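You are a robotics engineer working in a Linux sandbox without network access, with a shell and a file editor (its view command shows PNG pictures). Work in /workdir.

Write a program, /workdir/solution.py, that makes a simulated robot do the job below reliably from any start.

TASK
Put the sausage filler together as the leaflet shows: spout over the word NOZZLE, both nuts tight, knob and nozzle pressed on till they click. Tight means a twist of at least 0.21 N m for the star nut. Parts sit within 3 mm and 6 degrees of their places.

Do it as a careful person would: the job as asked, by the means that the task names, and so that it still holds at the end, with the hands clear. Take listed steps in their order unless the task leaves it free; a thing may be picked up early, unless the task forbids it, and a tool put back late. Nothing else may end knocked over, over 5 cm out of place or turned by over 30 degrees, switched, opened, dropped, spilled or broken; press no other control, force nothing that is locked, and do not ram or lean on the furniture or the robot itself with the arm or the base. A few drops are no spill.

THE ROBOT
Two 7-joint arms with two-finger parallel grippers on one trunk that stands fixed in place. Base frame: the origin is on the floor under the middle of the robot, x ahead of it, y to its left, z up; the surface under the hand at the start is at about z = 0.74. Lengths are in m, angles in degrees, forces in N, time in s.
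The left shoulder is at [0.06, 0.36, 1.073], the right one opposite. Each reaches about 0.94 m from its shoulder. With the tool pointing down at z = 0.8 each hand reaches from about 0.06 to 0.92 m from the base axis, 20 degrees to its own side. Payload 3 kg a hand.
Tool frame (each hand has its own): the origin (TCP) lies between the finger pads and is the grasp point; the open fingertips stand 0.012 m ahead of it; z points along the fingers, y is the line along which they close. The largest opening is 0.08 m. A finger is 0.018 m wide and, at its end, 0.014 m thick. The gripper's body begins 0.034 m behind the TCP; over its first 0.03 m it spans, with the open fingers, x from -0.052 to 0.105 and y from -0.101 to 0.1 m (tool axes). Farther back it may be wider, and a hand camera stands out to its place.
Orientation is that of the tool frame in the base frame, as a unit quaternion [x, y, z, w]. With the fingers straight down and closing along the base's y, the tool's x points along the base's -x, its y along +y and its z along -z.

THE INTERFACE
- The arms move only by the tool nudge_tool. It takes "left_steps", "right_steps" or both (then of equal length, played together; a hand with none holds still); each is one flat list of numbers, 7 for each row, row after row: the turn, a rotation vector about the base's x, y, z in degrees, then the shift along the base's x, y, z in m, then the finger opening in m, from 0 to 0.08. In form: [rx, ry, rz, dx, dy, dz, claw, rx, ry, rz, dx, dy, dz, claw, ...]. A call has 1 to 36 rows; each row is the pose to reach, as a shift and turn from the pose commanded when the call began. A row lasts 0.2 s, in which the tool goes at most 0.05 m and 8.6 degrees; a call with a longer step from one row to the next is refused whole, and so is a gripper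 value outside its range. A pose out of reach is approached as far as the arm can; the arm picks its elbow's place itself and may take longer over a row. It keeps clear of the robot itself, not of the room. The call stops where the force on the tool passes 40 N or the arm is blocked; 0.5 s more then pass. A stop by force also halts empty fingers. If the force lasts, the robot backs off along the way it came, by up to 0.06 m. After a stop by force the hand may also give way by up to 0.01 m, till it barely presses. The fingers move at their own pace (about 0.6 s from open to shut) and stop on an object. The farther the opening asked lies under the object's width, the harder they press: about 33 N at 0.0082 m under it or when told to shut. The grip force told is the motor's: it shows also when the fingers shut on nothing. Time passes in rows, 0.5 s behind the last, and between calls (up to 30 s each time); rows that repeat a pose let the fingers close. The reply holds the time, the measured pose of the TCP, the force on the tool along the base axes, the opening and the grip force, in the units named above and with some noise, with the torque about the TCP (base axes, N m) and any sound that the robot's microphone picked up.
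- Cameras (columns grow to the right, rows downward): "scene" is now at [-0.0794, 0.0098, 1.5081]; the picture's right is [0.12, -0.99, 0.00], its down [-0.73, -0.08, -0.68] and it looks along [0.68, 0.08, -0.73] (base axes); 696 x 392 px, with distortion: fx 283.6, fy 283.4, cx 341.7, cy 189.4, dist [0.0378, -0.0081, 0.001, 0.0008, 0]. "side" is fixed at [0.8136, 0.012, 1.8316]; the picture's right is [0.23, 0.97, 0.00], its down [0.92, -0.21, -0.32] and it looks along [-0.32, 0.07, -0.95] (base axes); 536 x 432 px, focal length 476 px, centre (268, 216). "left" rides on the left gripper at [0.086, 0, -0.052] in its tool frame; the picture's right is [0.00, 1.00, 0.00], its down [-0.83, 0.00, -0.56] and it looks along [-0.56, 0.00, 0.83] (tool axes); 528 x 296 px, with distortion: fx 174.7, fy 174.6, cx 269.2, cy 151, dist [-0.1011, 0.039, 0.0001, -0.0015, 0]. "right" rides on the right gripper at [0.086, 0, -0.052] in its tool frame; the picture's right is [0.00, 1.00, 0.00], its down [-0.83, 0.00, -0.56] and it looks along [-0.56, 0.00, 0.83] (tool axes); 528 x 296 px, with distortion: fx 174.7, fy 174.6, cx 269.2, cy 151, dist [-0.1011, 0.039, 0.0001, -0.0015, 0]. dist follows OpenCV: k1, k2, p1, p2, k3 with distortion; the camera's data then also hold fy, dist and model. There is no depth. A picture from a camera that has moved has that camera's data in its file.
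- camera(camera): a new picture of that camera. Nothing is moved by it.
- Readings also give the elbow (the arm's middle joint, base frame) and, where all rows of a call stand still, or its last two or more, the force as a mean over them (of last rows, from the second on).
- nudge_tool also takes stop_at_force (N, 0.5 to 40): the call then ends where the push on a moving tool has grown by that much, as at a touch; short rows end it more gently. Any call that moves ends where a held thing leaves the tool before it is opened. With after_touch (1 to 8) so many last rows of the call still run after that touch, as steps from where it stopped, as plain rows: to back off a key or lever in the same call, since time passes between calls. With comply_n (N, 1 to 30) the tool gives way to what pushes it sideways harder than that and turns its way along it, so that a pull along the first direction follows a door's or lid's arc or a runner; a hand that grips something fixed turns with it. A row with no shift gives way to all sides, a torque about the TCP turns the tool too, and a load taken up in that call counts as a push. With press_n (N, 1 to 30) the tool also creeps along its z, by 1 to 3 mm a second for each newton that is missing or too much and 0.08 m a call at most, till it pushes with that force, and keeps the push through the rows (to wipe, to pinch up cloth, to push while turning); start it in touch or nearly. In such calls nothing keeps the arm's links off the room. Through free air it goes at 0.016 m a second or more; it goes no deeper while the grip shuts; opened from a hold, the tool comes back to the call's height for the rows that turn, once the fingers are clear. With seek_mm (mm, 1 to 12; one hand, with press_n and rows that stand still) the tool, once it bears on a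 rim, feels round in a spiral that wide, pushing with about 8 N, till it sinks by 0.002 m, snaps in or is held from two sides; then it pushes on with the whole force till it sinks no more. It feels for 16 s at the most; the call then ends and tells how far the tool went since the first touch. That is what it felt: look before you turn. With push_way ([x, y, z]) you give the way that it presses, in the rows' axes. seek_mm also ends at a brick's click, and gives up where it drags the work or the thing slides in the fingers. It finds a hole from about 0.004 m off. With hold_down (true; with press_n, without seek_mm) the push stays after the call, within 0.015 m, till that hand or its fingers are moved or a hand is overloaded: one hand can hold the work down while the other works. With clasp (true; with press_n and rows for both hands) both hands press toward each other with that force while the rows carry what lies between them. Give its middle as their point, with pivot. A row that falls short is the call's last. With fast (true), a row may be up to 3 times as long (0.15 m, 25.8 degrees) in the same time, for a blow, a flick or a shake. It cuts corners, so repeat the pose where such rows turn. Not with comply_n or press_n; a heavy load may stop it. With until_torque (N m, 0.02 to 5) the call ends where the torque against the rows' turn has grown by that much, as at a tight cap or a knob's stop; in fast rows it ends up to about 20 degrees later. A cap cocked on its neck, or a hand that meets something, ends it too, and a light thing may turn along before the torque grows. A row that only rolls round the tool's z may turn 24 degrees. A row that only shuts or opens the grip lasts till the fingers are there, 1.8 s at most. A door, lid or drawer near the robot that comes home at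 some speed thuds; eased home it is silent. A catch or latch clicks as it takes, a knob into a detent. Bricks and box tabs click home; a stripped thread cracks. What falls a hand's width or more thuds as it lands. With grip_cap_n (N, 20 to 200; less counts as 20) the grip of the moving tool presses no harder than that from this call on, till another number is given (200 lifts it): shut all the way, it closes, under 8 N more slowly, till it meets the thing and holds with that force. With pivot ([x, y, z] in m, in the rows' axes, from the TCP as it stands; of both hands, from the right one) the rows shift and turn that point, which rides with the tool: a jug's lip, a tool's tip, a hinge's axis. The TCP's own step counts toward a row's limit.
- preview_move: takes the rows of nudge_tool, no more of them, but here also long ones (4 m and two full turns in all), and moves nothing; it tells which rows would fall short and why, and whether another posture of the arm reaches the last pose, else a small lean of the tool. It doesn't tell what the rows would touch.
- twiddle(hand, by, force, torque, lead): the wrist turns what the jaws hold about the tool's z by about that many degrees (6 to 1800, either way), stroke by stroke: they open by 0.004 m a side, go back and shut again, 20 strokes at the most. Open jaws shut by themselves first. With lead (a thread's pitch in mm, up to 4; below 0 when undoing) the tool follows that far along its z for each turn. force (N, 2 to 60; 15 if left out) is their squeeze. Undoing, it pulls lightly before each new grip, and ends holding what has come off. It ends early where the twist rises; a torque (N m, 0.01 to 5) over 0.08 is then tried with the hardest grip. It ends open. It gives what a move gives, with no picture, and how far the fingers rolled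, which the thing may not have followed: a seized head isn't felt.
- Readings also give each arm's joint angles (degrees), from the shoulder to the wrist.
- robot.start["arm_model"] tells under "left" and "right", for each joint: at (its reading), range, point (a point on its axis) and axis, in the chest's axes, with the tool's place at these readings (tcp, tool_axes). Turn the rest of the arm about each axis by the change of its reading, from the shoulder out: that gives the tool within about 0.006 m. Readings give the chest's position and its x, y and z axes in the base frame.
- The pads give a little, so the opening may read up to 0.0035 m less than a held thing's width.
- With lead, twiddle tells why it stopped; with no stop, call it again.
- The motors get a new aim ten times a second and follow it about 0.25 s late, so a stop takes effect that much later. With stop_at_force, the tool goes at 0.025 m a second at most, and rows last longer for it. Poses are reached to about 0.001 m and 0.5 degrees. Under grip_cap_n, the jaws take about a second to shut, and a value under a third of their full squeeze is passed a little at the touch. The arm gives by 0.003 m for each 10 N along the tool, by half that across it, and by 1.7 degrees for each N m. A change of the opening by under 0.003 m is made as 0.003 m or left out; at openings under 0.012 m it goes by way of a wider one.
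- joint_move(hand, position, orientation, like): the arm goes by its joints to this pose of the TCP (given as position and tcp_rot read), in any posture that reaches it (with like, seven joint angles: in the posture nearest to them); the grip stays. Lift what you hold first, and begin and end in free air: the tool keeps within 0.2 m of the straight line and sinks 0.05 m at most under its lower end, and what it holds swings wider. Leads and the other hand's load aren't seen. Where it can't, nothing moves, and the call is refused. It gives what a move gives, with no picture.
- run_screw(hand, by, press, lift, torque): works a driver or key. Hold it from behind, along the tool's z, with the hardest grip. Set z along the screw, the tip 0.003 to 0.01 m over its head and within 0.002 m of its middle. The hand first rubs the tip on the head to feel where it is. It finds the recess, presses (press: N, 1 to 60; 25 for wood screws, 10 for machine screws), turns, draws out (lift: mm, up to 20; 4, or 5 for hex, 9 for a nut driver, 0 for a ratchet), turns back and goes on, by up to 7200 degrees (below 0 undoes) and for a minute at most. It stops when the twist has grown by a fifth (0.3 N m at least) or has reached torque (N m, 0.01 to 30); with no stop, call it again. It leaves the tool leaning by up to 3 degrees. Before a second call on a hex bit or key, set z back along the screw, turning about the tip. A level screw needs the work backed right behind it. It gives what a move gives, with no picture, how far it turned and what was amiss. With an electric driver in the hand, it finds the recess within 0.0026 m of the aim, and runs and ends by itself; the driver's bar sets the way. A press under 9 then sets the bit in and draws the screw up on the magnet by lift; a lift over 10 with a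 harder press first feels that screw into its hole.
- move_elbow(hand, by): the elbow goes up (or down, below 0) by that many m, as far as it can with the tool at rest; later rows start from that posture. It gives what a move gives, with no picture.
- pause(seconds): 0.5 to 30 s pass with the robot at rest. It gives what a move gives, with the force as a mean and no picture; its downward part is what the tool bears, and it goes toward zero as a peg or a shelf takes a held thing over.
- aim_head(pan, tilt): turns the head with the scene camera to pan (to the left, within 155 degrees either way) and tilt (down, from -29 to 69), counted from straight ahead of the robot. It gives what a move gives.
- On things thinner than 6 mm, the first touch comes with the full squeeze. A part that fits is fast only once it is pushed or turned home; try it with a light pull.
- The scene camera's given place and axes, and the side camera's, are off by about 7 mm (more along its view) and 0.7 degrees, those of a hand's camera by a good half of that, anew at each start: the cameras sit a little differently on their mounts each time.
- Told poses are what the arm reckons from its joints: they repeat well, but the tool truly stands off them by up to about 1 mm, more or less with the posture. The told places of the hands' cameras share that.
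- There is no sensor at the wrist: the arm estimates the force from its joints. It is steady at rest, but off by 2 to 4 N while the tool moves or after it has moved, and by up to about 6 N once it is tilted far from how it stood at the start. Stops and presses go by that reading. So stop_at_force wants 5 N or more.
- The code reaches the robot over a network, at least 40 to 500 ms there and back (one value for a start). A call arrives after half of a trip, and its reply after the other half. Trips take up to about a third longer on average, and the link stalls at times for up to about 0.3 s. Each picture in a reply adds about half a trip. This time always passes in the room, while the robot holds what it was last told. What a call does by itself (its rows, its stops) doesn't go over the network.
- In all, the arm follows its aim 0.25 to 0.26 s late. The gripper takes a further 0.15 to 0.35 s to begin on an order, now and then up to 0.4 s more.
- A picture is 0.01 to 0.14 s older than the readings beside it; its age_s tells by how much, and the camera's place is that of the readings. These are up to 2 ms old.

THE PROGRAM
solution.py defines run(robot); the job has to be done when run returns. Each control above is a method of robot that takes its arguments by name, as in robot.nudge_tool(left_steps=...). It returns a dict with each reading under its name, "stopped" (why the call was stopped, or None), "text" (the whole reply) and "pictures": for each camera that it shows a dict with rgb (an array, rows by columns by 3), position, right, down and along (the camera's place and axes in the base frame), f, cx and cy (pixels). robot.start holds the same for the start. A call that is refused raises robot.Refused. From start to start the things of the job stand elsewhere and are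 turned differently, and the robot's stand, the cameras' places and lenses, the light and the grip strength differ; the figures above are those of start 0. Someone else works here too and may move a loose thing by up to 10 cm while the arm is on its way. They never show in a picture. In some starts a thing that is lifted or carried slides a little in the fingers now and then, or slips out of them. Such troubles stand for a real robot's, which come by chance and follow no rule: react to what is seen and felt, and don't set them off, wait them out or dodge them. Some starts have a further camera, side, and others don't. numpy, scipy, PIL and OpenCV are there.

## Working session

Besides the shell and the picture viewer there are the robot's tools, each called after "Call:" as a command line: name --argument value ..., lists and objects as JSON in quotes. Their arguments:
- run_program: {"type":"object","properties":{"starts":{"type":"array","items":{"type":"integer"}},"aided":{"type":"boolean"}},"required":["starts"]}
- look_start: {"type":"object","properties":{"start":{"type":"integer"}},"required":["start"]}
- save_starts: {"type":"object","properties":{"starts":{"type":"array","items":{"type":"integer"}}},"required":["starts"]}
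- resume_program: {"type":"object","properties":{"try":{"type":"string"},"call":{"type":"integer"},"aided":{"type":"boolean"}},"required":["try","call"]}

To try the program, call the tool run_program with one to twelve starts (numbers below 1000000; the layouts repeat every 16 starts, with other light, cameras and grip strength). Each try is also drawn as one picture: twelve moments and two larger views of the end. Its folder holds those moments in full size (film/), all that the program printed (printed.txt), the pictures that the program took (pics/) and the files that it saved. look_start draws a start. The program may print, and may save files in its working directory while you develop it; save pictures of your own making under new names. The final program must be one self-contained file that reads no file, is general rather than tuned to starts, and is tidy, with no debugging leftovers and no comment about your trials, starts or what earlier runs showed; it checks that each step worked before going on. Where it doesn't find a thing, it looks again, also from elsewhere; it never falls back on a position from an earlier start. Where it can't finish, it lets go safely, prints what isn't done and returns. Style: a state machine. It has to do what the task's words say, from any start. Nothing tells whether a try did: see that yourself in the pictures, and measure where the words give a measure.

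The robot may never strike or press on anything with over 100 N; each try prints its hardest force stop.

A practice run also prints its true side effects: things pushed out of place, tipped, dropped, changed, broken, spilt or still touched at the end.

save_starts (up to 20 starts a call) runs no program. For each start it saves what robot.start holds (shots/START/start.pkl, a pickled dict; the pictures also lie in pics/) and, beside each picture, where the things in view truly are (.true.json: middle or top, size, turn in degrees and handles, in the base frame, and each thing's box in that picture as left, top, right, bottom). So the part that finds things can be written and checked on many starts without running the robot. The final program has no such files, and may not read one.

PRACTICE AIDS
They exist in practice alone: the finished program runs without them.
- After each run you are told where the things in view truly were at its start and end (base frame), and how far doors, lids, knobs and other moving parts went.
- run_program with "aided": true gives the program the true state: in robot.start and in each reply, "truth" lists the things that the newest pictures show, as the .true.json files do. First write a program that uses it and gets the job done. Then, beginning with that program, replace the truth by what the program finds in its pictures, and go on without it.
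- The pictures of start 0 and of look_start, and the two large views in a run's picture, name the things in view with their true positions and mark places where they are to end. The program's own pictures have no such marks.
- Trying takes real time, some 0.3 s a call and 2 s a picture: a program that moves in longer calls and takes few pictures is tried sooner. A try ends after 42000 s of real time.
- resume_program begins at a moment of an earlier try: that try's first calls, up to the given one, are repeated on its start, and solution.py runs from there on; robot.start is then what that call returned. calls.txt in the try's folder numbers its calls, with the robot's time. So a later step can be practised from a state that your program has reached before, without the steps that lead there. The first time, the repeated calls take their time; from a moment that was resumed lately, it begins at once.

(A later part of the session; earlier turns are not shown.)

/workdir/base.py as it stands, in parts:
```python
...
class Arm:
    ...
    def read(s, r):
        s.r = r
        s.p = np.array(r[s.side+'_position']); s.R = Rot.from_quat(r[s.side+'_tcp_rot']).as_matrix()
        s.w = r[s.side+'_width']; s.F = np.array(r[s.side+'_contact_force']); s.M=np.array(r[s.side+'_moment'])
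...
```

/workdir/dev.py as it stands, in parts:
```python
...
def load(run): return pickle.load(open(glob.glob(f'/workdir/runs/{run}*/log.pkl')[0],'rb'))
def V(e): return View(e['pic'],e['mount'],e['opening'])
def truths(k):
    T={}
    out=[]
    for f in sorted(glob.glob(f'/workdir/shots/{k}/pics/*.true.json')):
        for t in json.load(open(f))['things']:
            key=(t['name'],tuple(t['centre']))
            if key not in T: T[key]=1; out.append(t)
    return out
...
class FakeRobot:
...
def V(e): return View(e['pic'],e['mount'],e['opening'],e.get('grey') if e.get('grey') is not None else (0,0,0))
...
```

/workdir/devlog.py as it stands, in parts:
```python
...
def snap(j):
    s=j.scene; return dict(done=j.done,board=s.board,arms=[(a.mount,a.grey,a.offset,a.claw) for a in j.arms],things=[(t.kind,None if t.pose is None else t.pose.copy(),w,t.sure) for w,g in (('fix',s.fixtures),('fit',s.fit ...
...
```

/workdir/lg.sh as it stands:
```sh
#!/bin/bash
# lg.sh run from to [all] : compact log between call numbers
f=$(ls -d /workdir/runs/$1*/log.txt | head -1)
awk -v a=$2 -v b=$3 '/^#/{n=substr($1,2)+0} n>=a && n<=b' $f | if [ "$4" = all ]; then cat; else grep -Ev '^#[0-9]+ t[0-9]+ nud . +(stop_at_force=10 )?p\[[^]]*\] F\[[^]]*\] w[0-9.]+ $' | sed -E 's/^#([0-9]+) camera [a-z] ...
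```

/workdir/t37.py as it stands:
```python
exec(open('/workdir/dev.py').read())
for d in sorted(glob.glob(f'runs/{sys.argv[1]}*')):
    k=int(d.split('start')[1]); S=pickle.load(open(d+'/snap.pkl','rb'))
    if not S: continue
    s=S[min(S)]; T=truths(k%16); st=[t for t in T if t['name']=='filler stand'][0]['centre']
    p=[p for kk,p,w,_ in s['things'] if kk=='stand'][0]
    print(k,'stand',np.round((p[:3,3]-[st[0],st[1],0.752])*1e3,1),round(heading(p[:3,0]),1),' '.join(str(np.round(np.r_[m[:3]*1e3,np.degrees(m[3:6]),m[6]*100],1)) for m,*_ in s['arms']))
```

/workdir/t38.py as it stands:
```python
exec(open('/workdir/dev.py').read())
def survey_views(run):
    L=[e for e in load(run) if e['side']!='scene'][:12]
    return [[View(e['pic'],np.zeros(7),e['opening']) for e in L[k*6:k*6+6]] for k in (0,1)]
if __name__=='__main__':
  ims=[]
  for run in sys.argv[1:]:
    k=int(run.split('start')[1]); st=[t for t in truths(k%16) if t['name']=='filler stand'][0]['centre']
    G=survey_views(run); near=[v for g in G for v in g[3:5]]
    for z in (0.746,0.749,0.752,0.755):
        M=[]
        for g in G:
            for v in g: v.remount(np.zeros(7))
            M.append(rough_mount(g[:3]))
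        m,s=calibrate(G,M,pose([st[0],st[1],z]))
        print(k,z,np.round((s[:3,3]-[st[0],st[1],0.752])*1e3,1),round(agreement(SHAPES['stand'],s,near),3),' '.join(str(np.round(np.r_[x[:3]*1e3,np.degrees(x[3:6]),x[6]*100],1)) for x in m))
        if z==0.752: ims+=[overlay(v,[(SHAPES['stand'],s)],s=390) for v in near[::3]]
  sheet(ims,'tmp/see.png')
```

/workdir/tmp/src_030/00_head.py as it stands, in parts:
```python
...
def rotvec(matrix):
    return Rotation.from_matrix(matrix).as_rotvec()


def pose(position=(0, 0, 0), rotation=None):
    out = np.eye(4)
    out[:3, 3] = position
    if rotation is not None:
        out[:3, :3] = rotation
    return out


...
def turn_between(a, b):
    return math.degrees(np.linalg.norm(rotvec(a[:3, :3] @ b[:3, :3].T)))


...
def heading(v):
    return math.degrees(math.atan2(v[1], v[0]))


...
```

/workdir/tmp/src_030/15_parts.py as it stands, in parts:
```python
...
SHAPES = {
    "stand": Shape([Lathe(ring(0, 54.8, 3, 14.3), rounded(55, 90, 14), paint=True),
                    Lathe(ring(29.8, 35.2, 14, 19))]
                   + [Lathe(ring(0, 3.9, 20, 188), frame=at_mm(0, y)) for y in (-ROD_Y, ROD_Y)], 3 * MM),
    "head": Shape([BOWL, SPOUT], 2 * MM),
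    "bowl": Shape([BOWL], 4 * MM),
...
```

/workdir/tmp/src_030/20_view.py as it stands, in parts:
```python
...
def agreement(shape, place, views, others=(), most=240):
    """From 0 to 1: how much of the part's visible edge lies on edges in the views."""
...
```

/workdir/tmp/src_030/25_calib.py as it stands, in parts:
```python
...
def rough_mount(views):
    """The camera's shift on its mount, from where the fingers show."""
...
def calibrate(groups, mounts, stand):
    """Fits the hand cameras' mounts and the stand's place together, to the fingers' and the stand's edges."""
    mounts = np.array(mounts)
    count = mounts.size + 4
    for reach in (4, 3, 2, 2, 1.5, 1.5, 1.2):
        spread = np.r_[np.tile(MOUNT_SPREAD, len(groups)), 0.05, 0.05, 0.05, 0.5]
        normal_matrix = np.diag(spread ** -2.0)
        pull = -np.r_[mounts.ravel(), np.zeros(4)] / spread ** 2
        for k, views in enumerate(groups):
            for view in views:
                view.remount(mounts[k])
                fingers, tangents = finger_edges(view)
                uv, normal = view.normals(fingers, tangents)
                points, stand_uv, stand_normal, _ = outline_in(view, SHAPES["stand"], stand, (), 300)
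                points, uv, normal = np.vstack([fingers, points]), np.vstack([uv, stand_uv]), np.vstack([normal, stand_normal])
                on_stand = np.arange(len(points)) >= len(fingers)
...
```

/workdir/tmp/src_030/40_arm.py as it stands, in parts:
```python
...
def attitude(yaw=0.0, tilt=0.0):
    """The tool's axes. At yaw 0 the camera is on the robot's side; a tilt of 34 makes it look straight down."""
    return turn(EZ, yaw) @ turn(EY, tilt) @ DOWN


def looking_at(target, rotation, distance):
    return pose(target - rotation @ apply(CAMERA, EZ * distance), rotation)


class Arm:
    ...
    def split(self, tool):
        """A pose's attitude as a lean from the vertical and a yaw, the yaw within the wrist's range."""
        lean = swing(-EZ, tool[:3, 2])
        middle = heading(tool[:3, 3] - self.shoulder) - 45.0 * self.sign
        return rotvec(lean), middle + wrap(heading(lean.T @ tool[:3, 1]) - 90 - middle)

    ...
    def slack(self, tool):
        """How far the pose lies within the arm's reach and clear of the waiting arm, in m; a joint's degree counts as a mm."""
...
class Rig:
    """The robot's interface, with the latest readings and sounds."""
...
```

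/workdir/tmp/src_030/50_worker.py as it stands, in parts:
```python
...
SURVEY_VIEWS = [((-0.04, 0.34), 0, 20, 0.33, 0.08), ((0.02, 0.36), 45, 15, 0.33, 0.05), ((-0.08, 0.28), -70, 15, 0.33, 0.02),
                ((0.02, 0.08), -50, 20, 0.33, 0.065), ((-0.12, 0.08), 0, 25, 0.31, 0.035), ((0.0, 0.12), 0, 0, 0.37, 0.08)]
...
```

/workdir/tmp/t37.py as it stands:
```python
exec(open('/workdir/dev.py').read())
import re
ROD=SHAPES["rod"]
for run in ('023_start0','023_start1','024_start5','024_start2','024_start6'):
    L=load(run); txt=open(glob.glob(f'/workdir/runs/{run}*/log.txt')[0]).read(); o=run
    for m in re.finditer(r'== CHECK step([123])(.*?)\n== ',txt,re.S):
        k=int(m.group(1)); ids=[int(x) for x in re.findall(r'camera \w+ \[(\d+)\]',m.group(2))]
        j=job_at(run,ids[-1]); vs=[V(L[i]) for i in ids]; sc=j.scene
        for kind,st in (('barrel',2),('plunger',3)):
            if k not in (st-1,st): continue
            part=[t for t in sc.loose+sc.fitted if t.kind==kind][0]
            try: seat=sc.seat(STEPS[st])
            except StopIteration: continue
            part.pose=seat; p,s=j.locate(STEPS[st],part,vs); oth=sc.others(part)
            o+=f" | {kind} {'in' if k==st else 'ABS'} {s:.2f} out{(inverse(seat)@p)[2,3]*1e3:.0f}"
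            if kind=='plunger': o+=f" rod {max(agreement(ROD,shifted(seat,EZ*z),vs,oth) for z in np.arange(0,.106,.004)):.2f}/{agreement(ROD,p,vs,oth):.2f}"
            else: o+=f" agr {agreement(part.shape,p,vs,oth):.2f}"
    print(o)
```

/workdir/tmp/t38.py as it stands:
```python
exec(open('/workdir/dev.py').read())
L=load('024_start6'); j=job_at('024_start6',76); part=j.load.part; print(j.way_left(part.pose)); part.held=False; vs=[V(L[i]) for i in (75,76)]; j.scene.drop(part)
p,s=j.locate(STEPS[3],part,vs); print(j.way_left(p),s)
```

```bash
cd /workdir && export OMP_NUM_THREADS=1 && python3 t37.py 030 && cat > t39.py <<'E'
# calibration with a z prior
exec(open('/workdir/t38.py').read().split("if __name__")[0])
import inspect
src=open('/workdir/src/25_calib.py').read()
def variant(sz):
    s=src.replace("0.05, 0.05, 0.05, 0.5]",f"0.05, 0.05, {sz}, 0.5]").replace("pull = -np.r_[mounts.ravel(), np.zeros(4)]","pull = -np.r_[mounts.ravel(), 0, 0, stand[2,3]-0.7525, 0]")
    g=dict(globals()); exec(s,g); return g['calibrate']
for run in sys.argv[1:]:
    k=int(run.split('start')[1]); st=[t for t in truths(k%16) if t['name']=='filler stand'][0]['centre']
    G=survey_views(run); near=[v for g in G for v in g[3:5]]
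    M=[rough_mount(g[:3]) for g in G]
    for sz in (0.05,2e-4,5e-5):
        m,s=variant(sz)(G,M,pose([st[0],st[1],0.752]))
        print(k,sz,np.round((s[:3,3]-[st[0],st[1],0.752])*1e3,1),round(agreement(SHAPES['stand'],s,near),3),' '.join(str(np.round(np.r_[x[:3]*1e3,np.degrees(x[3:6]),x[6]*100],1)) for x in m),flush=True)
E
python3 t39.py 030_start20 030_start21 030_start27 030_start17 030_start16 030_start19
```

```text
16 stand [ 0.  -0.4  0.9] -0.1 [ 2.1 -0.2 -3.6 -0.   0.   0.2  0.2] [ 0.2 -4.4 -0.5 -0.   0.1  0.1 -0.1]
17 stand [ 0.2  0.2 -1. ] 0.4 [ 0.8  2.3 -2.6 -0.2  0.5  0.1  0. ] [-1.2  0.3 -7.5  0.1  0.   0.1  0.3]
18 stand [0.2 0.9 1.3] 0.1 [ 0.4 -1.8  1.4  0.   0.3 -0.4  0.2] [ 0.  -3.3 -4.1  0.1 -0.2  0.4 -0. ]
19 stand [-0.3  0.6  1. ] -0.1 [-0.8 -0.3  0.2  0.4 -0.2  0.2  0.2] [ 2.8 -2.4  7.1  0.2  0.2  0.1 -0.2]
20 stand [ 1.  -0.2 -2.1] 0.1 [ 1.6  4.9  0.5 -0.   0.3 -0.1 -0. ] [-1.4  2.9  7.3 -0.2  0.1  0.4 -0. ]
21 stand [ 0.4  1.8 -4. ] 0.4 [ 2.5  1.  -8.5 -0.3 -0.4 -0.2  0.1] [-0.1  0.6 -2.5  0.4  0.2 -0.1  0.1]
23 stand [ 1.1 -0.1  1.2] -0.1 [-0.4  0.8 -0.3  0.6  0.1 -0.1  0.1] [ 0.3 -0.1  7.8 -0.2  0.1  0.   0. ]
24 stand [-0.2 -0.5  0.4] -0.2 [ 1.8 -1.3 -0.6  0.2 -0.3 -0.1  0.3] [ 1.9  0.9  8.7 -0.2  0.2  0.1 -0. ]
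25 stand [0.1 0.1 1.8] 0.1 [ 0.7 -4.   0.3  0.1  0.4 -0.2  0.2] [ 2.6  1.9 -2.8  0.  -0.2 -0.4 -0. ]
26 stand [ 0.8 -0.2  1.6] -0.2 [ 2.3 -5.  -8.2  0.2 -0.   0.  -0.1] [ 5.2 -1.4  3.9 -0.1 -0.1 -0.1  0.1]
27 stand [-0.6  0.1 -2.8] 0.1 [-0.2  3.2 -2.   0.5  0.   0.1  0.4] [ 1.1  0.8 -9.5 -0.3 -0.3 -0.1 -0.7]
20 0.05 [ 1.3 -0.2  0. ] 0.504 [ 1.5  4.7  0.4 -0.2  0.3 -0.1  0.3] [-1.4  2.6  7.4 -0.4  0.1  0.4 -0. ]
20 0.0002 [ 1.2 -0.2  0.5] 0.504 [ 1.5  4.6  0.5 -0.2  0.3 -0.1  0.2] [-1.5  2.6  7.5 -0.4  0.1  0.3 -0.1]
20 5e-05 [ 1.2 -0.2  0.5] 0.504 [ 1.5  4.6  0.5 -0.2  0.3 -0.1  0.2] [-1.5  2.6  7.5 -0.4  0.1  0.3 -0.1]
21 0.05 [ 0.5  1.4 -0.2] 0.494 [ 2.5  0.5 -8.4 -0.6 -0.4 -0.2  0.2] [-0.   0.2 -2.5  0.1  0.1 -0.1  0.2]
21 0.0002 [0.4 1.5 0.5] 0.49 [ 2.5  0.5 -8.3 -0.6 -0.4 -0.2  0.1] [-0.1  0.2 -2.3  0.1  0.2 -0.2  0.1]
21 5e-05 [0.4 1.5 0.5] 0.491 [ 2.5  0.5 -8.3 -0.6 -0.4 -0.2  0.1] [-0.1  0.2 -2.3  0.1  0.2 -0.2  0.1]
27 0.05 [-0.6 -0.1 -1.9] 0.531 [-0.1  3.  -2.3  0.4  0.   0.1  0.8] [ 1.2  0.8 -9.2 -0.3 -0.3 -0.  -0.9]
27 0.0002 [-0.9 -0.3  0.5] 0.515 [ 0.   2.8 -1.9  0.2 -0.1  0.2  0.5] [ 1.1  0.6 -8.7 -0.4 -0.2 -0.  -1.3]
27 5e-05 [-0.9 -0.3  0.5] 0.515 [ 0.   2.8 -1.9  0.2 -0.1  0.2  0.5] [ 1.1  0.6 -8.7 -0.4 -0.2 -0.  -1.3]
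17 0.05 [ 0.2  0.1 -0.5] 0.509 [ 0.7  2.2 -2.8 -0.2  0.6  0.1  0.3] [-1.2  0.3 -7.3  0.1  0.   0.1  0.1]
17 0.0002 [0.2 0.1 0.5] 0.503 [ 0.8  2.1 -2.7 -0.3  0.5  0.1  0.2] [-1.3  0.1 -7.2  0.   0.1  0.1  0.1]
17 5e-05 [0.2 0.1 0.5] 0.503 [ 0.7  2.1 -2.7 -0.3  0.5  0.1  0.3] [-1.3  0.1 -7.2 -0.   0.1  0.1  0.1]
16 0.05 [ 0.  -0.4  0.9] 0.555 [ 2.1 -0.2 -3.6 -0.   0.   0.2  0.2] [ 0.2 -4.4 -0.5 -0.   0.1  0.1 -0.1]
16 0.0002 [ 0.1 -0.4  0.5] 0.554 [ 2.1 -0.2 -3.7 -0.   0.   0.2  0.3] [ 0.2 -4.4 -0.6 -0.   0.1  0.1 -0. ]
16 5e-05 [ 0.1 -0.4  0.5] 0.554 [ 2.1 -0.2 -3.7 -0.   0.   0.2  0.3] [ 0.2 -4.4 -0.6 -0.   0.1  0.1 -0. ]
19 0.05 [-0.3  0.5  0.9] 0.549 [-0.8 -0.3  0.2  0.4 -0.2  0.2  0.2] [ 2.8 -2.4  7.1  0.2  0.2  0.1 -0.2]
19 0.0002 [-0.2  0.5  0.5] 0.549 [-0.8 -0.3  0.1  0.4 -0.2  0.2  0.3] [ 2.8 -2.4  7.   0.2  0.1  0.1 -0.1]
19 5e-05 [-0.2  0.5  0.5] 0.549 [-0.8 -0.3  0.1  0.4 -0.2  0.2  0.3] [ 2.8 -2.4  7.   0.3  0.1  0.1 -0.1]
```

```bash
cd /workdir && export OMP_NUM_THREADS=1 && cat > t40.py <<'E'
exec(open('/workdir/dev.py').read())
for run in sys.argv[1:]:
    L=[e for e in load(run) if e['side']!='scene']
    out={}
    for side in ('left','right'):
        d=np.array([V(e).tool[:3,3]-e['tool'][:3,3] for e in L if e['side']==side])*1e3
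        r=np.array([turn_between(V(e).tool,e['tool']) for e in L if e['side']==side])
        print(run,side,len(d),'first',np.round(d[0],1),'later max',np.round(np.abs(d[1:]).max(0),2),'rot',np.round([r.mean(),r.max()],2),'age',np.round(np.percentile([e['pic'].get('age_s',-1) for e in L if e['side']==side],[0,50,100]),3))
E
python3 t40.py 030_start27 030_start21 030_start20 030_start16; ./lg.sh 030_start27 0 45 all | cut -c1-150
```

```text
030_start27 left 123 first [-0.8 -0.9 -0. ] later max [0.53 0.62 0.69] rot [0.15 0.29] age [0.018 0.031 0.051]
030_start27 right 69 first [ 0.1  0.6 -4.7] later max [2.72 2.75 1.45] rot [0.14 0.26] age [0.017 0.038 0.049]
030_start21 left 199 first [-0.3  0.8  0.3] later max [0.87 1.25 1.2 ] rot [0.09 0.21] age [0.015 0.032 0.047]
030_start21 right 349 first [ 0.5  0.1 -0.1] later max [1.59 0.81 1.15] rot [0.09 0.27] age [0.015 0.034 0.049]
030_start20 left 89 first [ 0.7  1.2 -0. ] later max [0.61 1.16 0.77] rot [0.1 0.2] age [0.018 0.036 0.051]
030_start20 right 116 first [ 0.3 -0.6 -0.4] later max [1.22 1.07 0.7 ] rot [0.11 0.21] age [0.02  0.038 0.052]
030_start16 left 83 first [ 0.3 -0.2  0. ] later max [0.71 0.73 1.36] rot [0.1  0.18] age [0.067 0.087 0.099]
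030_start16 right 73 first [-0.9 -0.9 -0.2] later max [0.55 0.62 0.66] rot [0.1  0.21] age [0.066 0.082 0.098]
== SURVEY step0 
#1 t3 nud l p[619.6 579.9 1069.7] F[0.5, -0.5, 0.3] w0.0799 
#2 t6 nud r p[619.9 -580.7 1070.] F[-1.7, -1.6, 1.7] w0.0799 
#3 t7 aim r pan=0 tilt=48 p[619.8 -580.2 1070.4] F[-1.5, -1.6, 1.2] w0.0799 
#4 camera scene [0]
#5 t10 nud l p[436. 355.7 1015.8] F[-1.5, -0.5, 1.0] w0.0799 
#6 camera left [1]
#7 t12 nud l p[486.3 350.2 1012.4] F[-0.8, 0.1, 0.6] w0.0499 
#8 camera left [2]
#9 t17 nud l p[399.9 333. 1012.9] F[-0.8, -0.5, 0.9] w0.0199 
#10 camera left [3]
#11 t19 nud l p[503.1 110.2 1015.7] F[-1.5, 1.2, 0.9] w0.0648 
#12 camera left [4]
#13 t22 nud l p[380.1 96.4 996.4] F[0.2, 0.3, 0.7] w0.0348 
#14 camera left [5]
#15 t23 nud l p[371.7 137.1 1027.8] F[0.2, 0.0, 0.7] w0.0799 
#16 camera left [6]
#17 t27 nud l p[620.8 581.5 1069.1] F[-0.8, 0.0, 1.1] w0.0799 
#18 t30 nud r p[434.7 -324.4 1015.1] F[0.2, -3.0, 2.5] w0.0799 
#19 camera right [7]
#20 t32 nud r p[486. -316.7 1018.2] F[-0.8, -2.7, 2.0] w0.0499 
#21 camera right [8]
#22 t36 nud r p[399.7 -301. 1017.7] F[-1.9, -1.9, 1.5] w0.0199 
#23 camera right [9]
#24 t39 nud r p[501.4 -78.8 1020.1] F[-1.1, -1.3, 3.6] w0.0655 
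#25 camera right [10]
#26 t41 nud r p[379.9 -65.7 1001.3] F[0.0, 0.0, 3.6] w0.0355 
#27 camera right [11]
#28 t43 nud r p[371.5 -104.4 1032.4] F[0.7, -0.6, -0.2] w0.0799 
#29 camera right [12]
 stock stand True [494.4 30.1 749.2] yaw0.1
 stock leaflet True [763.6 77.4 738.2] yaw2.9
 stock bar rests True [519.4 -250.1 749.2] yaw0.1
 stock ring rests True [342.8 249.2 749.2] yaw0.1
 stock holder False [344.3 -170.2 749.2] yaw-3.0
 stock bar True [519.4 -250.1 763.2] yaw0.1
 stock ring True [342.8 249.2 757.2] yaw5.8
 stock head False [508.3 250.1 749.2] yaw-2.3
 stock barrel False [420.1 386.4 749.2] yaw0.1
 stock plunger True [314.4 418.7 749.2] yaw3.9
 stock nozzle False [663.6 -98.4 752.1] ax[-0.241 0.966 -0.096] yaw104.0
 stock knob True [475.3 -372.7 749.2] yaw-0.1
 stock bush True [261.4 -273.2 737.2] yaw-0.6
 stock nut True [320.1 -79. 749.2] yaw57.3
 stock nut True [402.3 -313.7 749.2] yaw4.8
== PLAN step0 after call 29
== SEARCH step0 head
#31 t68 nud r p[618.4 -581.3 1074.3] F[-0.4, -1.8, 4.0] w0.0799 
#33 t72 nud l p[458.8 274.2 942.7] F[-0.6, 2.1, 1.2] w0.0799 
#34 t73 nud l p[459.7 274.5 926.3] F[0.1, -1.1, 2.4] w0.0799 
#35 camera left [13]
#37 t75 nud l p[524.5 236.1 943.1] F[-2.9, 1.4, -0.1] w0.0799 
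#38 t76 nud l p[524.1 236.4 930.3] F[-1.3, 0.0, 1.3] w0.0799 
#39 camera left [14]
#41 t79 nud l p[498.9 296.7 943.] F[-0.2, -0.7, 1.0] w0.0799 
#42 t80 nud l p[498.2 296.6 926.8] F[-0.9, -0.1, 1.3] w0.0799 
#43 camera left [15]
 closely head True 0.05 [508.8 249.9 749.2] yaw-1.5 
== PLAN step0 after call 43
== SEARCH step0 barrel
#45 t90 nud l p[381.4 410. 942.8] F[0.3, 0.5, 0.4] w0.0799 
```

```bash
cd /workdir && export OMP_NUM_THREADS=1 && cat > t41.py <<'E'
exec(open('/workdir/dev.py').read())
run,side=sys.argv[1:3]
L=[e for e in load(run) if e['side']==side]
off=np.zeros(3)
for e in L[:int(sys.argv[3])]:
    v=V(e); rd=e['tool'][:3,3]-off; off=v.tool[:3,3]-rd
    print(e['n'],np.round(rd*1e3),'yaw',round(heading(v.tool[:3,1])-90),'off',np.round(off*1e3,1),'tool',np.round(v.tool[:3,:3].T@off*1e3,1),'rot',np.round(np.degrees(rotvec(v.tool[:3,:3]@e['tool'][:3,:3].T)),2))
E
python3 t41.py 030_start27 right 45; python3 - <<'E'
import pickle,glob,numpy as np
for k in (27,):
    S=pickle.load(open(f'/workdir/runs/030_start{k}/snap.pkl','rb'))
    for n in S: print(n,[np.round(a[2]*1e3,1) for a in S[n]['arms']])
E
```

```text
19 [ 435. -324. 1015.] yaw 0 off [ 0.1  0.6 -4.7] tool [-1.7  0.6  4.4] rot [-0.03 -0.03  0.09]
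21 [ 486. -317. 1018.] yaw -45 off [ 0.3 -0.4 -4.5] tool [-1.7 -0.1  4.2] rot [-0.17  0.07  0.19]
23 [ 400. -301. 1018.] yaw 70 off [-0.3  2.1 -5.2] tool [-3.2  1.   4.5] rot [-0.06 -0.09  0.08]
25 [ 501.  -79. 1020.] yaw 50 off [-0.3  1.5 -4.6] tool [-2.5  1.1  4. ] rot [-0.15 -0.01  0.09]
27 [ 380.  -66. 1001.] yaw 0 off [-0.2  0.4 -4.9] tool [-1.9  0.4  4.5] rot [-0.03 -0.01 -0.06]
29 [ 372. -104. 1032.] yaw 0 off [ 1.8  0.8 -4.2] tool [-1.8  0.8  4.2] rot [-0.06 -0.04  0.14]
60 [635. -58. 866.] yaw 0 off [ 1.3  0.8 -3.8] tool [-1.6  0.8  3.6] rot [-0.17  0.    0.05]
64 [627. -44. 924.] yaw -210 off [-0.7  0.5 -5.2] tool [-3.4 -0.1  4. ] rot [-0.14 -0.05 -0.  ]
67 [ 614. -127.  981.] yaw 60 off [ 0.   2.6 -4.5] tool [-2.7  1.3  4.3] rot [-0.11  0.06  0.14]
70 [ 658. -112.  951.] yaw 14 off [ 2.8  1.8 -3.3] tool [-1.8  1.   4.2] rot [-0.13 -0.07  0.03]
72 [ 657. -111.  834.] yaw 14 off [ 2.7  1.8 -3. ] tool [-1.9  1.1  3.9] rot [-0.14 -0.05  0.07]
74 [ 657. -111.  798.] yaw 14 off [ 2.3  1.9 -2.9] tool [-1.6  1.3  3.6] rot [-0.19  0.02  0.04]
84 [ 642. -114.  867.] yaw 30 off [ 0.8  1.8 -4.3] tool [-2.   1.2  4.2] rot [-0.12 -0.04  0.02]
87 [619. -83. 919.] yaw -30 off [ 1.2 -0.2 -4.2] tool [-1.4  0.5  4.1] rot [-0.19  0.04  0.09]
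91 [632. -88. 924.] yaw -210 off [-1.1  0.6 -5. ] tool [-3.6 -0.   3.7] rot [-0.09  0.03  0.03]
94 [ 672. -159.  951.] yaw 8 off [ 1.4  1.8 -4. ] tool [-1.6  0.9  4.2] rot [-0.15  0.03  0.05]
96 [ 671. -159.  830.] yaw 8 off [ 1.6  1.9 -4. ] tool [-1.9  1.   4.2] rot [-0.17 -0.01  0.1 ]
98 [ 670. -159.  794.] yaw 8 off [ 1.8  1.8 -4.3] tool [-2.1  0.8  4.4] rot [-0.15 -0.01  0.08]
109 [ 631. -174.  920.] yaw 30 off [ 0.7  1.9 -4.4] tool [-2.   1.3  4.2] rot [-0.09 -0.07 -0.  ]
112 [ 632. -129.  920.] yaw -30 off [ 1.1 -0.4 -4.4] tool [-1.5  0.2  4.3] rot [-0.13 -0.04  0.1 ]
116 [ 645. -135.  924.] yaw -210 off [-1.   0.7 -4.7] tool [-3.4 -0.1  3.4] rot [-0.11 -0.04  0.04]
238 [421. 291. 951.] yaw -246 off [-1.8  2.7 -4.3] tool [-3.2  0.5  4.3] rot [-0.11  0.07  0.13]
240 [422. 290. 861.] yaw -245 off [-1.8  3.1 -3.8] tool [-3.6  0.3  3.8] rot [-0.    0.09  0.04]
242 [422. 290. 827.] yaw -244 off [-2.1  3.2 -4.3] tool [-3.8  0.5  4.3] rot [-0.01 -0.03  0.04]
248 [423. 289. 841.] yaw -243 off [-2.   3.1 -4.3] tool [-3.7  0.4  4.3] rot [-0.15 -0.04  0.04]
251 [ 404.   29. 1017.] yaw 90 off [-1.1  3.3 -4.1] tool [-3.3  1.2  4.1] rot [-0.08  0.05  0.13]
256 [462.  28. 841.] yaw -270 off [-1.2  3.3 -4.2] tool [-3.3  1.2  4.2] rot [-0.05 -0.05  0.14]
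259 [462.  30. 835.] yaw -270 off [-0.8  3.3 -4.2] tool [-3.2  0.8  4.3] rot [-0.19  0.03  0.18]
266 [461.  30. 817.] yaw -269 off [-0.9  3.2 -4.2] tool [-3.2  0.9  4.2] rot [-0.18  0.01  0.02]
269 [461.  29. 861.] yaw -269 off [-0.8  3.3 -4.3] tool [-3.3  0.8  4.3] rot [-0.15  0.01  0.05]
415 [ 520. -218.  882.] yaw 90 off [-0.5  3.1 -4.1] tool [-3.2  0.5  4.1] rot [-0.11  0.02 -0.02]
417 [ 520. -215.  842.] yaw 90 off [-1.1  3.3 -4.3] tool [-3.3  1.1  4.2] rot [-0.07  0.01  0.08]
419 [ 520. -216.  808.] yaw -270 off [-1.   3.1 -4.2] tool [-3.   1.   4.2] rot [-0.03 -0.05  0.03]
425 [ 520. -215.  822.] yaw -270 off [-1.1  3.3 -4.2] tool [-3.3  1.   4.2] rot [-0.13  0.05  0.01]
429 [ 553.   63. 1007.] yaw -270 off [-0.8  3.1 -4.2] tool [-3.1  0.7  4.2] rot [-0.17  0.05  0.02]
433 [ 493.   67. 1002.] yaw -270 off [-0.9  3.2 -4.1] tool [-3.2  0.9  4.1] rot [-0.16 -0.08  0.01]
436 [493.  67. 996.] yaw -270 off [-0.8  3.2 -4.1] tool [-3.2  0.8  4.1] rot [-0.12 -0.02  0.13]
441 [493.  66. 939.] yaw -269 off [-0.9  3.2 -4.2] tool [-3.2  0.8  4.2] rot [-0.15  0.    0.13]
444 [493.  67. 984.] yaw -269 off [-1.   3.4 -4.5] tool [-3.4  0.9  4.5] rot [-0.17  0.03  0.12]
465 [ 288. -260.  863.] yaw 30 off [-0.4  0.6 -4.6] tool [-2.3  0.7  4. ] rot [-0.11 -0.03  0.  ]
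469 [ 327. -235.  981.] yaw -150 off [-2.6 -0.5 -4.3] tool [-2.8 -0.9  4.1] rot [-0.06  0.02  0.11]
486 [ 290. -257.  863.] yaw 30 off [-0.7  0.6 -5. ] tool [-2.2  0.9  4.5] rot [-0.12 -0.01  0.08]
490 [ 327. -235.  980.] yaw -150 off [-2.7 -0.3 -4.2] tool [-2.8 -1.1  3.9] rot [-0.14 -0.04 -0.04]
507 [ 290. -257.  863.] yaw 30 off [-0.4  0.8 -4.3] tool [-2.2  0.9  3.7] rot [-0.08 -0.07  0.01]
511 [ 327. -235.  981.] yaw -150 off [-2.8 -0.7 -4. ] tool [-3.1 -0.8  3.8] rot [-0.07 -0.07  0.04]
29 [array([-0.9, -1. ,  0.3]), array([ 1.8,  0.8, -4.2])]
43 [array([-0.8, -0.5,  0.7]), array([ 1.8,  0.8, -4.2])]
54 [array([-0.4, -0.9,  0.2]), array([ 1.8,  0.8, -4.2])]
67 [array([-0.4, -0.9,  0.2]), array([ 0. ,  2.6, -4.5])]
91 [array([-0.4, -0.9,  0.2]), array([-1.1,  0.6, -5. ])]
116 [array([-0.4, -0.9,  0.2]), array([-1. ,  0.7, -4.7])]
200 [array([-0.5, -0.6,  0.4]), array([-1. ,  0.7, -4.7])]
209 [array([-0.9, -0.5, -0. ]), array([-1. ,  0.7, -4.7])]
214 [array([-0.8, -0.7,  0.3]), array([-1. ,  0.7, -4.7])]
233 [array([-0.9, -1. , -0.2]), array([-1. ,  0.7, -4.7])]
288 [array([-0.8, -0.7, -0. ]), array([-0.8,  3.3, -4.3])]
326 [array([-0.4, -0.6, -0.2]), array([-0.8,  3.3, -4.3])]
364 [array([-0.8, -0.7,  0.4]), array([-0.8,  3.3, -4.3])]
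410 [array([-0.9, -0.6,  0.2]), array([-0.8,  3.3, -4.3])]
452 [array([-0.6, -0.5,  0.4]), array([-1. ,  3.4, -4.5])]
459 [array([-0.5, -0.6,  0.3]), array([-1. ,  3.4, -4.5])]
469 [array([-0.5, -0.6,  0.3]), array([-2.6, -0.5, -4.3])]
480 [array([-0.6, -0.5, -0.2]), array([-2.6, -0.5, -4.3])]
490 [array([-0.6, -0.5, -0.2]), array([-2.7, -0.3, -4.2])]
501 [array([-0.6, -0.7,  0.2]), array([-2.7, -0.3, -4.2])]
511 [array([-0.6, -0.7,  0.2]), array([-2.8, -0.7, -4. ])]
522 [array([-0.7, -0.9,  0.2]), array([-2.8, -0.7, -4. ])]
532 [array([-0.7, -0.9,  0.2]), array([-2.3, -0.5, -4.4])]
543 [array([-0.6, -1. ,  0.1]), array([-2.3, -0.5, -4.4])]
553 [array([-0.6, -1. ,  0.1]), array([-2.5, -0.5, -4.2])]
565 [array([-0.6, -0.9,  0.2]), array([-2.5, -0.5, -4.2])]
575 [array([-0.6, -0.9,  0.2]), array([-3.2, -0.5, -4.2])]
586 [array([-0.8, -0.6, -0. ]), array([-3.2, -0.5, -4.2])]
596 [array([-0.8, -0.6, -0. ]), array([-2.5, -0.5, -4.1])]
607 [array([-0.6, -0.9,  0.1]), array([-2.5, -0.5, -4.1])]
617 [array([-0.6, -0.9,  0.1]), array([-2.5, -0.4, -4.3])]
628 [array([-0.4, -0.7,  0. ]), array([-2.5, -0.4, -4.3])]
638 [array([-0.4, -0.7,  0. ]), array([-2.9, -0.6, -4.4])]
649 [array([-0.7, -0.8,  0.1]), array([-2.9, -0.6, -4.4])]
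660 [array([-0.7, -0.8,  0.1]), array([-2.8, -0.6, -4.2])]
672 [array([-0.4, -0.8, -0. ]), array([-2.8, -0.6, -4.2])]
682 [array([-0.4, -0.8, -0. ]), array([-2.8, -0.1, -4.2])]
693 [array([-0.6, -0.8,  0.2]), array([-2.8, -0.1, -4.2])]
703 [array([-0.6, -0.8,  0.2]), array([-2.9, -0.4, -4.3])]
714 [array([-0.5, -0.6,  0.2]), array([-2.9, -0.4, -4.3])]
724 [array([-0.5, -0.6,  0.2]), array([-3. , -0.2, -4.2])]
735 [array([-0.4, -0.7, -0.1]), array([-3. , -0.2, -4.2])]
745 [array([-0.4, -0.7, -0.1]), array([-3. , -0.6, -4.1])]
756 [array([-0.4, -0.9,  0. ]), array([-3. , -0.6, -4.1])]
766 [array([-0.4, -0.9,  0. ]), array([-2.5, -0.3, -4.3])]
```

```bash
cd /workdir && export OMP_NUM_THREADS=1 && cat > t42.py <<'E'
exec(open('/workdir/dev.py').read())
for d in sorted(glob.glob('runs/030*'))+sorted(glob.glob('runs/025*')):
  try: LL=pickle.load(open(d+'/log.pkl','rb'))
  except Exception as e: continue
  for side in ('left','right'):
    L=[e for e in LL if e['side']==side]
    if len(L)<6: continue
    off=np.zeros(3); A=[];b=[];rr=[]
    for e in L:
        v=V(e); rd=e['tool'][:3,3]-off; off=v.tool[:3,3]-rd
        A.append(np.c_[v.tool[:3,:3],np.eye(3)]); b.append(off*1e3); rr.append(np.degrees(rotvec(e['tool'][:3,:3].T@v.tool[:3,:3])))
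    A=np.vstack(A); b=np.concatenate(b); x=np.linalg.lstsq(A,b,rcond=None)[0]
    print(d[5:],side[0],len(L),'c',np.round(x[:3],1),'w',np.round(x[3:],1),'res',round(np.std(A@x-b),2),'rot',np.round(np.mean(rr,0),2),'f',round(L[0]['pic']['f']),L[0]['pic']['rgb'].shape[:2])
print(L[0]['pic'].keys())
s=pickle.load(open('shots/0/start.pkl','rb')); print(s.keys()); print(s['text'][:1500])
E
python3 t42.py
```

```text
030_start16 l 83 c [0.1 0.  0.2] w [ 0.4 -0.6  0.3] res 0.18 rot [-0.01 -0.02 -0.06] f 175 (296, 528)
030_start16 r 73 c [0.1 0.1 0.1] w [-0.7 -0.5 -0.1] res 0.16 rot [ 0.01 -0.02 -0.06] f 175 (296, 528)
030_start17 l 121 c [ 0.  -0.1  0.1] w [-0.5  0.7  0.2] res 0.2 rot [-0.02  0.01  0.06] f 175 (296, 528)
030_start17 r 73 c [ 0.1 -0.  -0.1] w [ 0.8  0.7 -0.2] res 0.18 rot [-0.   -0.02  0.06] f 175 (296, 528)
030_start18 l 74 c [ 0.1  0.1 -0.2] w [-0.5  0.5 -0.1] res 0.21 rot [ 0.01 -0.03 -0.06] f 175 (296, 528)
030_start18 r 87 c [ 0.1  0.1 -0. ] w [ 0.6  0.8 -0.2] res 0.19 rot [ 0.02 -0.02 -0.07] f 175 (296, 528)
030_start19 l 81 c [0.  0.1 0.2] w [-0.8 -0.3  0.3] res 0.16 rot [ 0.01 -0.01 -0.04] f 175 (296, 528)
030_start19 r 90 c [0.1 0.  0.1] w [-0.5  0.8 -0.2] res 0.2 rot [-0.   -0.   -0.03] f 175 (296, 528)
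030_start20 l 89 c [ 0.1  0.1 -0. ] w [0.7 0.6 0.1] res 0.2 rot [-0.03 -0.02 -0.02] f 175 (296, 528)
030_start20 r 116 c [0.1 0.  0. ] w [ 0.9 -0.9 -0.2] res 0.2 rot [ 0.   -0.03 -0.02] f 175 (296, 528)
030_start21 l 199 c [0.1 0.  0. ] w [-0.4  0.4  0.1] res 0.2 rot [-0.01 -0.01 -0.  ] f 175 (296, 528)
030_start21 r 349 c [ 0.1 -0.  -0. ] w [ 0.5  0.6 -0.1] res 0.2 rot [ 0.   -0.03 -0.  ] f 175 (296, 528)
030_start22 l 6 c [ 0.  -0.1  0.1] w [-0.6 -0.2  0. ] res 0.18 rot [-0.03  0.06  0.02] f 175 (296, 528)
030_start23 l 93 c [ 0.1 -0.1  0. ] w [ 0.7 -0.7  0.2] res 0.21 rot [-0.12 -0.03  0.07] f 175 (296, 528)
030_start23 r 84 c [ 0.1 -0.  -0.2] w [-0.7 -0.7 -0.3] res 0.17 rot [ 0.03 -0.14  0.08] f 175 (296, 528)
030_start24 l 118 c [ 0.  -0.1  0.3] w [ 0.2 -0.8  0.4] res 0.18 rot [-0.01  0.02  0.08] f 175 (296, 528)
030_start24 r 79 c [ 0.1 -0.1 -0.1] w [-1.  -0.4 -0.3] res 0.17 rot [-0.02 -0.01  0.09] f 175 (296, 528)
030_start25 l 81 c [ 0.1 -0.1  0.1] w [-0.7  0.1  0.3] res 0.2 rot [ 0.01 -0.04  0.08] f 175 (296, 528)
030_start25 r 86 c [ 0.1 -0.1  0.1] w [ 0.1  0.9 -0.1] res 0.19 rot [0.02 0.02 0.08] f 175 (296, 528)
030_start26 l 98 c [ 0.1 -0.1  0.1] w [ 0.5 -0.4  0.1] res 0.18 rot [-0.1   0.02  0.04] f 175 (296, 528)
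030_start26 r 71 c [ 0.1 -0.1 -0.1] w [-0.5 -0.5 -0.1] res 0.18 rot [ 0.01 -0.12  0.04] f 175 (296, 528)
030_start27 l 123 c [ 0.1  0.  -0. ] w [-0.7 -0.7  0.2] res 0.17 rot [-0.02 -0.05 -0.03] f 175 (296, 528)
030_start27 r 69 c [-2.5  0.   4. ] w [-0.8  0.7 -0.2] res 0.18 rot [ 0.02  0.03 -0.04] f 175 (296, 528)
025_start10 l 114 c [ 0.1 -0.   0.3] w [-0.7  0.5  0.2] res 0.18 rot [0.07 0.07 0.03] f 175 (296, 528)
025_start10 r 75 c [0.2 0.  0. ] w [ 0.5  0.7 -0.3] res 0.18 rot [-0.09  0.06  0.02] f 175 (296, 528)
025_start11 l 108 c [ 0.1 -0.1  0. ] w [-0.3 -0.5  0.2] res 0.18 rot [-0.05 -0.02  0.05] f 175 (296, 528)
025_start11 r 77 c [ 0.1 -0.1 -0.2] w [-0.7  0.4 -0.3] res 0.17 rot [ 0.02 -0.05  0.05] f 175 (296, 528)
025_start12 l 117 c [ 0.1 -0.  -0.1] w [-0.8  0.5  0.1] res 0.17 rot [-0.01  0.01  0.02] f 175 (296, 528)
025_start12 r 51 c [ 0.1 -0.1 -0.2] w [ 0.5  1.1 -0.5] res 0.18 rot [-0.02 -0.03  0.03] f 175 (296, 528)
025_start13 l 145 c [ 0.1  0.1 -0. ] w [0.6 0.3 0.1] res 0.17 rot [ 0.02 -0.01 -0.03] f 175 (296, 528)
025_start13 r 62 c [0.  0.  0.1] w [ 0.4 -0.8 -0.1] res 0.18 rot [-0.01  0.01 -0.02] f 175 (296, 528)
025_start14 l 119 c [ 0.1 -0.1  0. ] w [-0.4 -0.5  0.1] res 0.16 rot [ 0.03 -0.01  0.03] f 175 (296, 528)
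025_start14 r 58 c [ 0.1 -0.1 -0.1] w [-0.7  0.4 -0.4] res 0.18 rot [-0.02  0.02  0.04] f 175 (296, 528)
025_start15 l 87 c [ 0.1  0.  -0.1] w [-0.8 -0.2 -0. ] res 0.2 rot [-0.01  0.01 -0.04] f 175 (296, 528)
025_start15 r 53 c [0.1 0.1 0.2] w [-0.4  1.  -0. ] res 0.18 rot [-0.01 -0.03 -0.03] f 175 (296, 528)
025_start2 l 53 c [ 0.1  0.  -0.3] w [ 0.7 -0.1 -0.1] res 0.17 rot [ 0.06 -0.04 -0.06] f 175 (296, 528)
025_start2 r 56 c [0.  0.1 0.2] w [-0.1 -1.1 -0. ] res 0.17 rot [ 0.    0.03 -0.06] f 175 (296, 528)
025_start3 l 94 c [ 0.1 -0.1 -0. ] w [-0.2  0.9  0.2] res 0.16 rot [-0.03 -0.05  0.06] f 175 (296, 528)
025_start3 r 103 c [ 0.1 -0.1 -0.1] w [ 1.3  0.3 -0.3] res 0.17 rot [ 0.04 -0.02  0.05] f 175 (296, 528)
025_start4 l 21 c [ 0.  -0.   0.2] w [-0.7  0.3  0.4] res 0.16 rot [ 0.01 -0.07  0.  ] f 175 (296, 528)
025_start4 r 32 c [ 0.1 -0.1  0.1] w [ 0.3  0.8 -0.1] res 0.23 rot [ 0.02  0.03 -0.  ] f 175 (296, 528)
025_start6 l 139 c [0.1 0.  0.2] w [-0.4 -0.4  0.2] res 0.19 rot [-0.02  0.06 -0.06] f 175 (296, 528)
025_start6 r 69 c [ 0.1  0.1 -0.1] w [-0.6  0.6 -0.2] res 0.17 rot [-0.06 -0.05 -0.08] f 175 (296, 528)
025_start7 l 99 c [ 0.  -0.1  0.1] w [ 0.5 -0.7  0.2] res 0.2 rot [0.01 0.   0.03] f 175 (296, 528)
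025_start7 r 107 c [ 0.1 -0.1  0.2] w [-0.9 -0.8 -0.1] res 0.19 rot [-0.01 -0.    0.03] f 175 (296, 528)
025_start8 l 119 c [ 0.  -0.1  0.1] w [ 0.2 -0.7  0.2] res 0.17 rot [-0.   -0.02  0.04] f 175 (296, 528)
025_start8 r 78 c [ 0.1 -0.1  0. ] w [-0.9 -0.4 -0.2] res 0.17 rot [0.01 0.   0.06] f 175 (296, 528)
dict_keys(['position', 'right', 'down', 'along', 'f', 'cx', 'cy', 'fy', 'dist', 'model', 'age_s', 'rgb'])
dict_keys(['stopped', 'text', 'time', 'left_position', 'left_tcp_rot', 'left_contact_force', 'left_moment', 'left_width', 'left_finger_force', 'left_joint angles', 'left_elbow', 'right_position', 'right_tcp_rot', 'right_contact_force', 'right_moment', 'right_width', 'right_finger_force', 'right_joint angles', 'right_elbow', 'chest position', 'chest axes', 'head pan, tilt', 'pictures', 'arm_model'])
time: 0.0
left_position: [0.5276, 0.1609, 1.0595]
left_tcp_rot: [0.0, 1.0, 0.0, -0.001]
left_contact_force: [0.0, 0.0, 0.0]
left_moment: [0.0, 0.0, 0.0]
left_width: 0.0799
left_finger_force: 0.0
left_joint angles: [18.2, -5.9, 4.8, 127.3, 0.6, 58.7, 22.6]
left_elbow: [0.1039, 0.3379, 1.3959]
right_position: [0.5738, -0.2736, 1.0897]
right_tcp_rot: [-0.001, 1.0, 0.0, 0.0]
right_contact_force: [0.0, 0.0, 0.0]
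right_moment: [0.0, 0.0, 0.0]
right_width: 0.0799
right_finger_force: 0.0
right_joint angles: [4.4, -5.4, 5.0, 122.0, 0.5, 63.4, 9.1]
right_elbow: [0.1121, -0.3489, 1.3949]
chest position: [-0.0001, 0.0, 1.0731]
chest axes: [[1.0, 0.0004, 0.0], [-0.0004, 1.0, 0.0], [0.0, 0.0, 1.0]]
head pan, tilt: [6.6, 47.1]
```

```bash
cd /workdir && export OMP_NUM_THREADS=1 && ./lg.sh 030_start22 0 45 all | cut -c1-250; cat runs/030_start22/joints.txt | tail -8; python3 - <<'E'
exec(open('/workdir/dev.py').read())
for k in range(16):
    st=[t for t in truths(k) if t['name']=='filler stand'][0]['centre']; rig=Rig(FakeRobot(k))
    print(k,np.round(st[:2],3),[[round(a.slack(looking_at(np.r_[st[:2],0.752]+[x,y*a.sign,0.022],attitude(yaw*a.sign,tilt),d))*1e3) for (x,y),yaw,tilt,d,o in SURVEY_VIEWS] for a in rig.arms])
E
```

```text
== SURVEY step0 
#1 t3 nud l p[620.3 579.3 1069.7] F[2.0, 0.7, 0.5] w0.0799 
#2 t7 nud r p[620. -580.6 1070.1] F[1.1, 0.3, -0.6] w0.0799 
#3 t8 aim r pan=0 tilt=48 p[620. -580. 1070.] F[1.1, 0.0, -0.3] w0.0799 
#4 camera scene [0]
#5 t10 nud l p[609.6 475.7 1015.1] F[-0.3, -0.8, -1.3] w0.0799 
#6 camera left [1]
#7 t13 nud l p[660.7 468.9 1013.4] F[-1.4, 0.3, -0.6] w0.05 
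#8 camera left [2]
#9 t18 nud l p[573.8 452.7 1013.] F[1.8, -0.5, -0.6] w0.02 
#10 camera left [3]
#11 t20 nud l p[676.6 229.5 1015.8] F[0.2, 0.1, -1.4] w0.0651 
#12 camera left [4]
#13 t23 nud l p[554.3 216.2 997.2] F[-0.2, -0.8, -0.3] w0.0352 
#14 camera left [5]
#15 t25 nud l p[545.6 256.2 1027.9] F[0.6, -1.2, -1.1] w0.0795 
#16 camera left [6]
#17 t29 nud l p[620.8 580.7 1069.8] F[0.9, 0.6, 0.9] w0.0795 
#18 t32 nud r p[609. -203.7 1015.6] F[1.4, 0.5, -1.8] w0.0799 
#19 camera right [7]
#20 t34 nud r p[660.3 -197. 1013.8] F[0.4, 0.6, -0.8] w0.05 
#21 camera right [8]
#22 t39 nud r p[574.6 -181.5 1013.4] F[1.5, 0.6, -0.5] w0.02 
#23 camera right [9]
#24 t42 nud r p[667.3 22.5 1015.1] F[1.2, 1.2, 0.6] w0.0648 right hand out of reach, approached as far as the arm can: row 7 (row 7: the arm is stretched; short by 0.021 m and 2.0 degrees)
!! SETBACK the right hand can't reach that far
== RECOVER step0 
== SURVEY step0 
Traceback (most recent call last):
 File "solution.py", line 2688, in run
 try: j.run()
 ~~~~~^^
 File "solution.py", line 1987, in run
 state = getattr(self, state.name.lower())()
 File "solution.py", line 2646, in g
 try: return f(self)
 ~^^^^^^
 File "solution.py", line 2004, in survey
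 groups = self.sweep(self.glimpse_stand())
 ~~~~~~~~~~~~~~~~~~^^
 File "solution.py", line 1748, in glimpse_stand
 views = [View(self.rig.readings["pictures"][camera]) for camera in ("scene", "left", "right")]
 ~~~~~~~~~~~~~~~~~~~~~~~~~~~~~^^^^^^^^
KeyError: 'scene'

11 l [0.677 0.23  1.016] [ 13  27   2  86 -12  83 -31] [0.27 0.31 1.32]
13 l [0.554 0.216 0.997] [ 14  13   0 110   6  81  12] [0.21 0.32 1.36]
15 l [0.546 0.256 1.028] [ 13  -6  -1 132   0  54  12] [0.11 0.35 1.4 ]
17 l [0.621 0.581 1.07 ] [ -5  10 -18 107   3  64 -24] [0.19 0.4  1.37]
18 r [ 0.609 -0.204  1.016] [ 13  18   1 100   5  82  13] [ 0.23 -0.32  1.35]
20 r [ 0.66  -0.197  1.014] [14 20 -3 98 14 70 50] [ 0.24 -0.32  1.34]
22 r [ 0.575 -0.182  1.013] [ 15   9   8 115 -13  68 -41] [ 0.18 -0.32  1.37]
24 r [0.667 0.022 1.015] [ 32  63   7  25 -12 111 -18] [ 0.32 -0.18  1.14]
0 [0.595 0.03 ] [[116, 70, 131, 106, 84, 88], [109, 64, 132, 78, 79, 82]]
1 [0.645 0.03 ] [[116, 70, 131, 63, 87, 91], [110, 64, 132, 37, 82, 85]]
2 [ 0.495 -0.07 ] [[102, 57, 134, 126, 68, 70], [121, 76, 114, 136, 82, 86]]
3 [ 0.695 -0.02 ] [[111, 66, 132, -2, 85, 88], [113, 69, 131, 15, 88, 92]]
4 [ 0.645 -0.02 ] [[111, 65, 132, 41, 83, 86], [115, 69, 131, 59, 86, 90]]
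5 [ 0.545 -0.07 ] [[103, 58, 133, 96, 72, 75], [120, 75, 130, 137, 86, 90]]
6 [0.645 0.13 ] [[125, 80, 125, 98, 97, 102], [99, 55, 134, -16, 74, 76]]
7 [0.645 0.03 ] [[116, 70, 131, 63, 87, 91], [110, 64, 132, 37, 82, 85]]
8 [0.545 0.03 ] [[116, 70, 131, 136, 81, 85], [108, 63, 132, 119, 75, 78]]
9 [ 0.545 -0.02 ] [[110, 64, 132, 124, 76, 79], [115, 69, 131, 135, 80, 84]]
10 [0.495 0.13 ] [[128, 84, 113, 135, 90, 95], [93, 50, 135, 97, 63, 65]]
11 [0.495 0.03 ] [[116, 70, 120, 133, 77, 81], [107, 62, 133, 129, 71, 74]]
12 [0.545 0.13 ] [[127, 82, 123, 135, 93, 98], [96, 52, 135, 61, 67, 69]]
13 [0.645 0.03 ] [[116, 70, 131, 63, 87, 91], [110, 64, 132, 36, 82, 85]]
14 [0.595 0.03 ] [[116, 70, 131, 106, 84, 88], [109, 64, 132, 78, 79, 82]]
15 [0.545 0.03 ] [[116, 70, 131, 136, 81, 85], [108, 63, 132, 119, 75, 78]]
```

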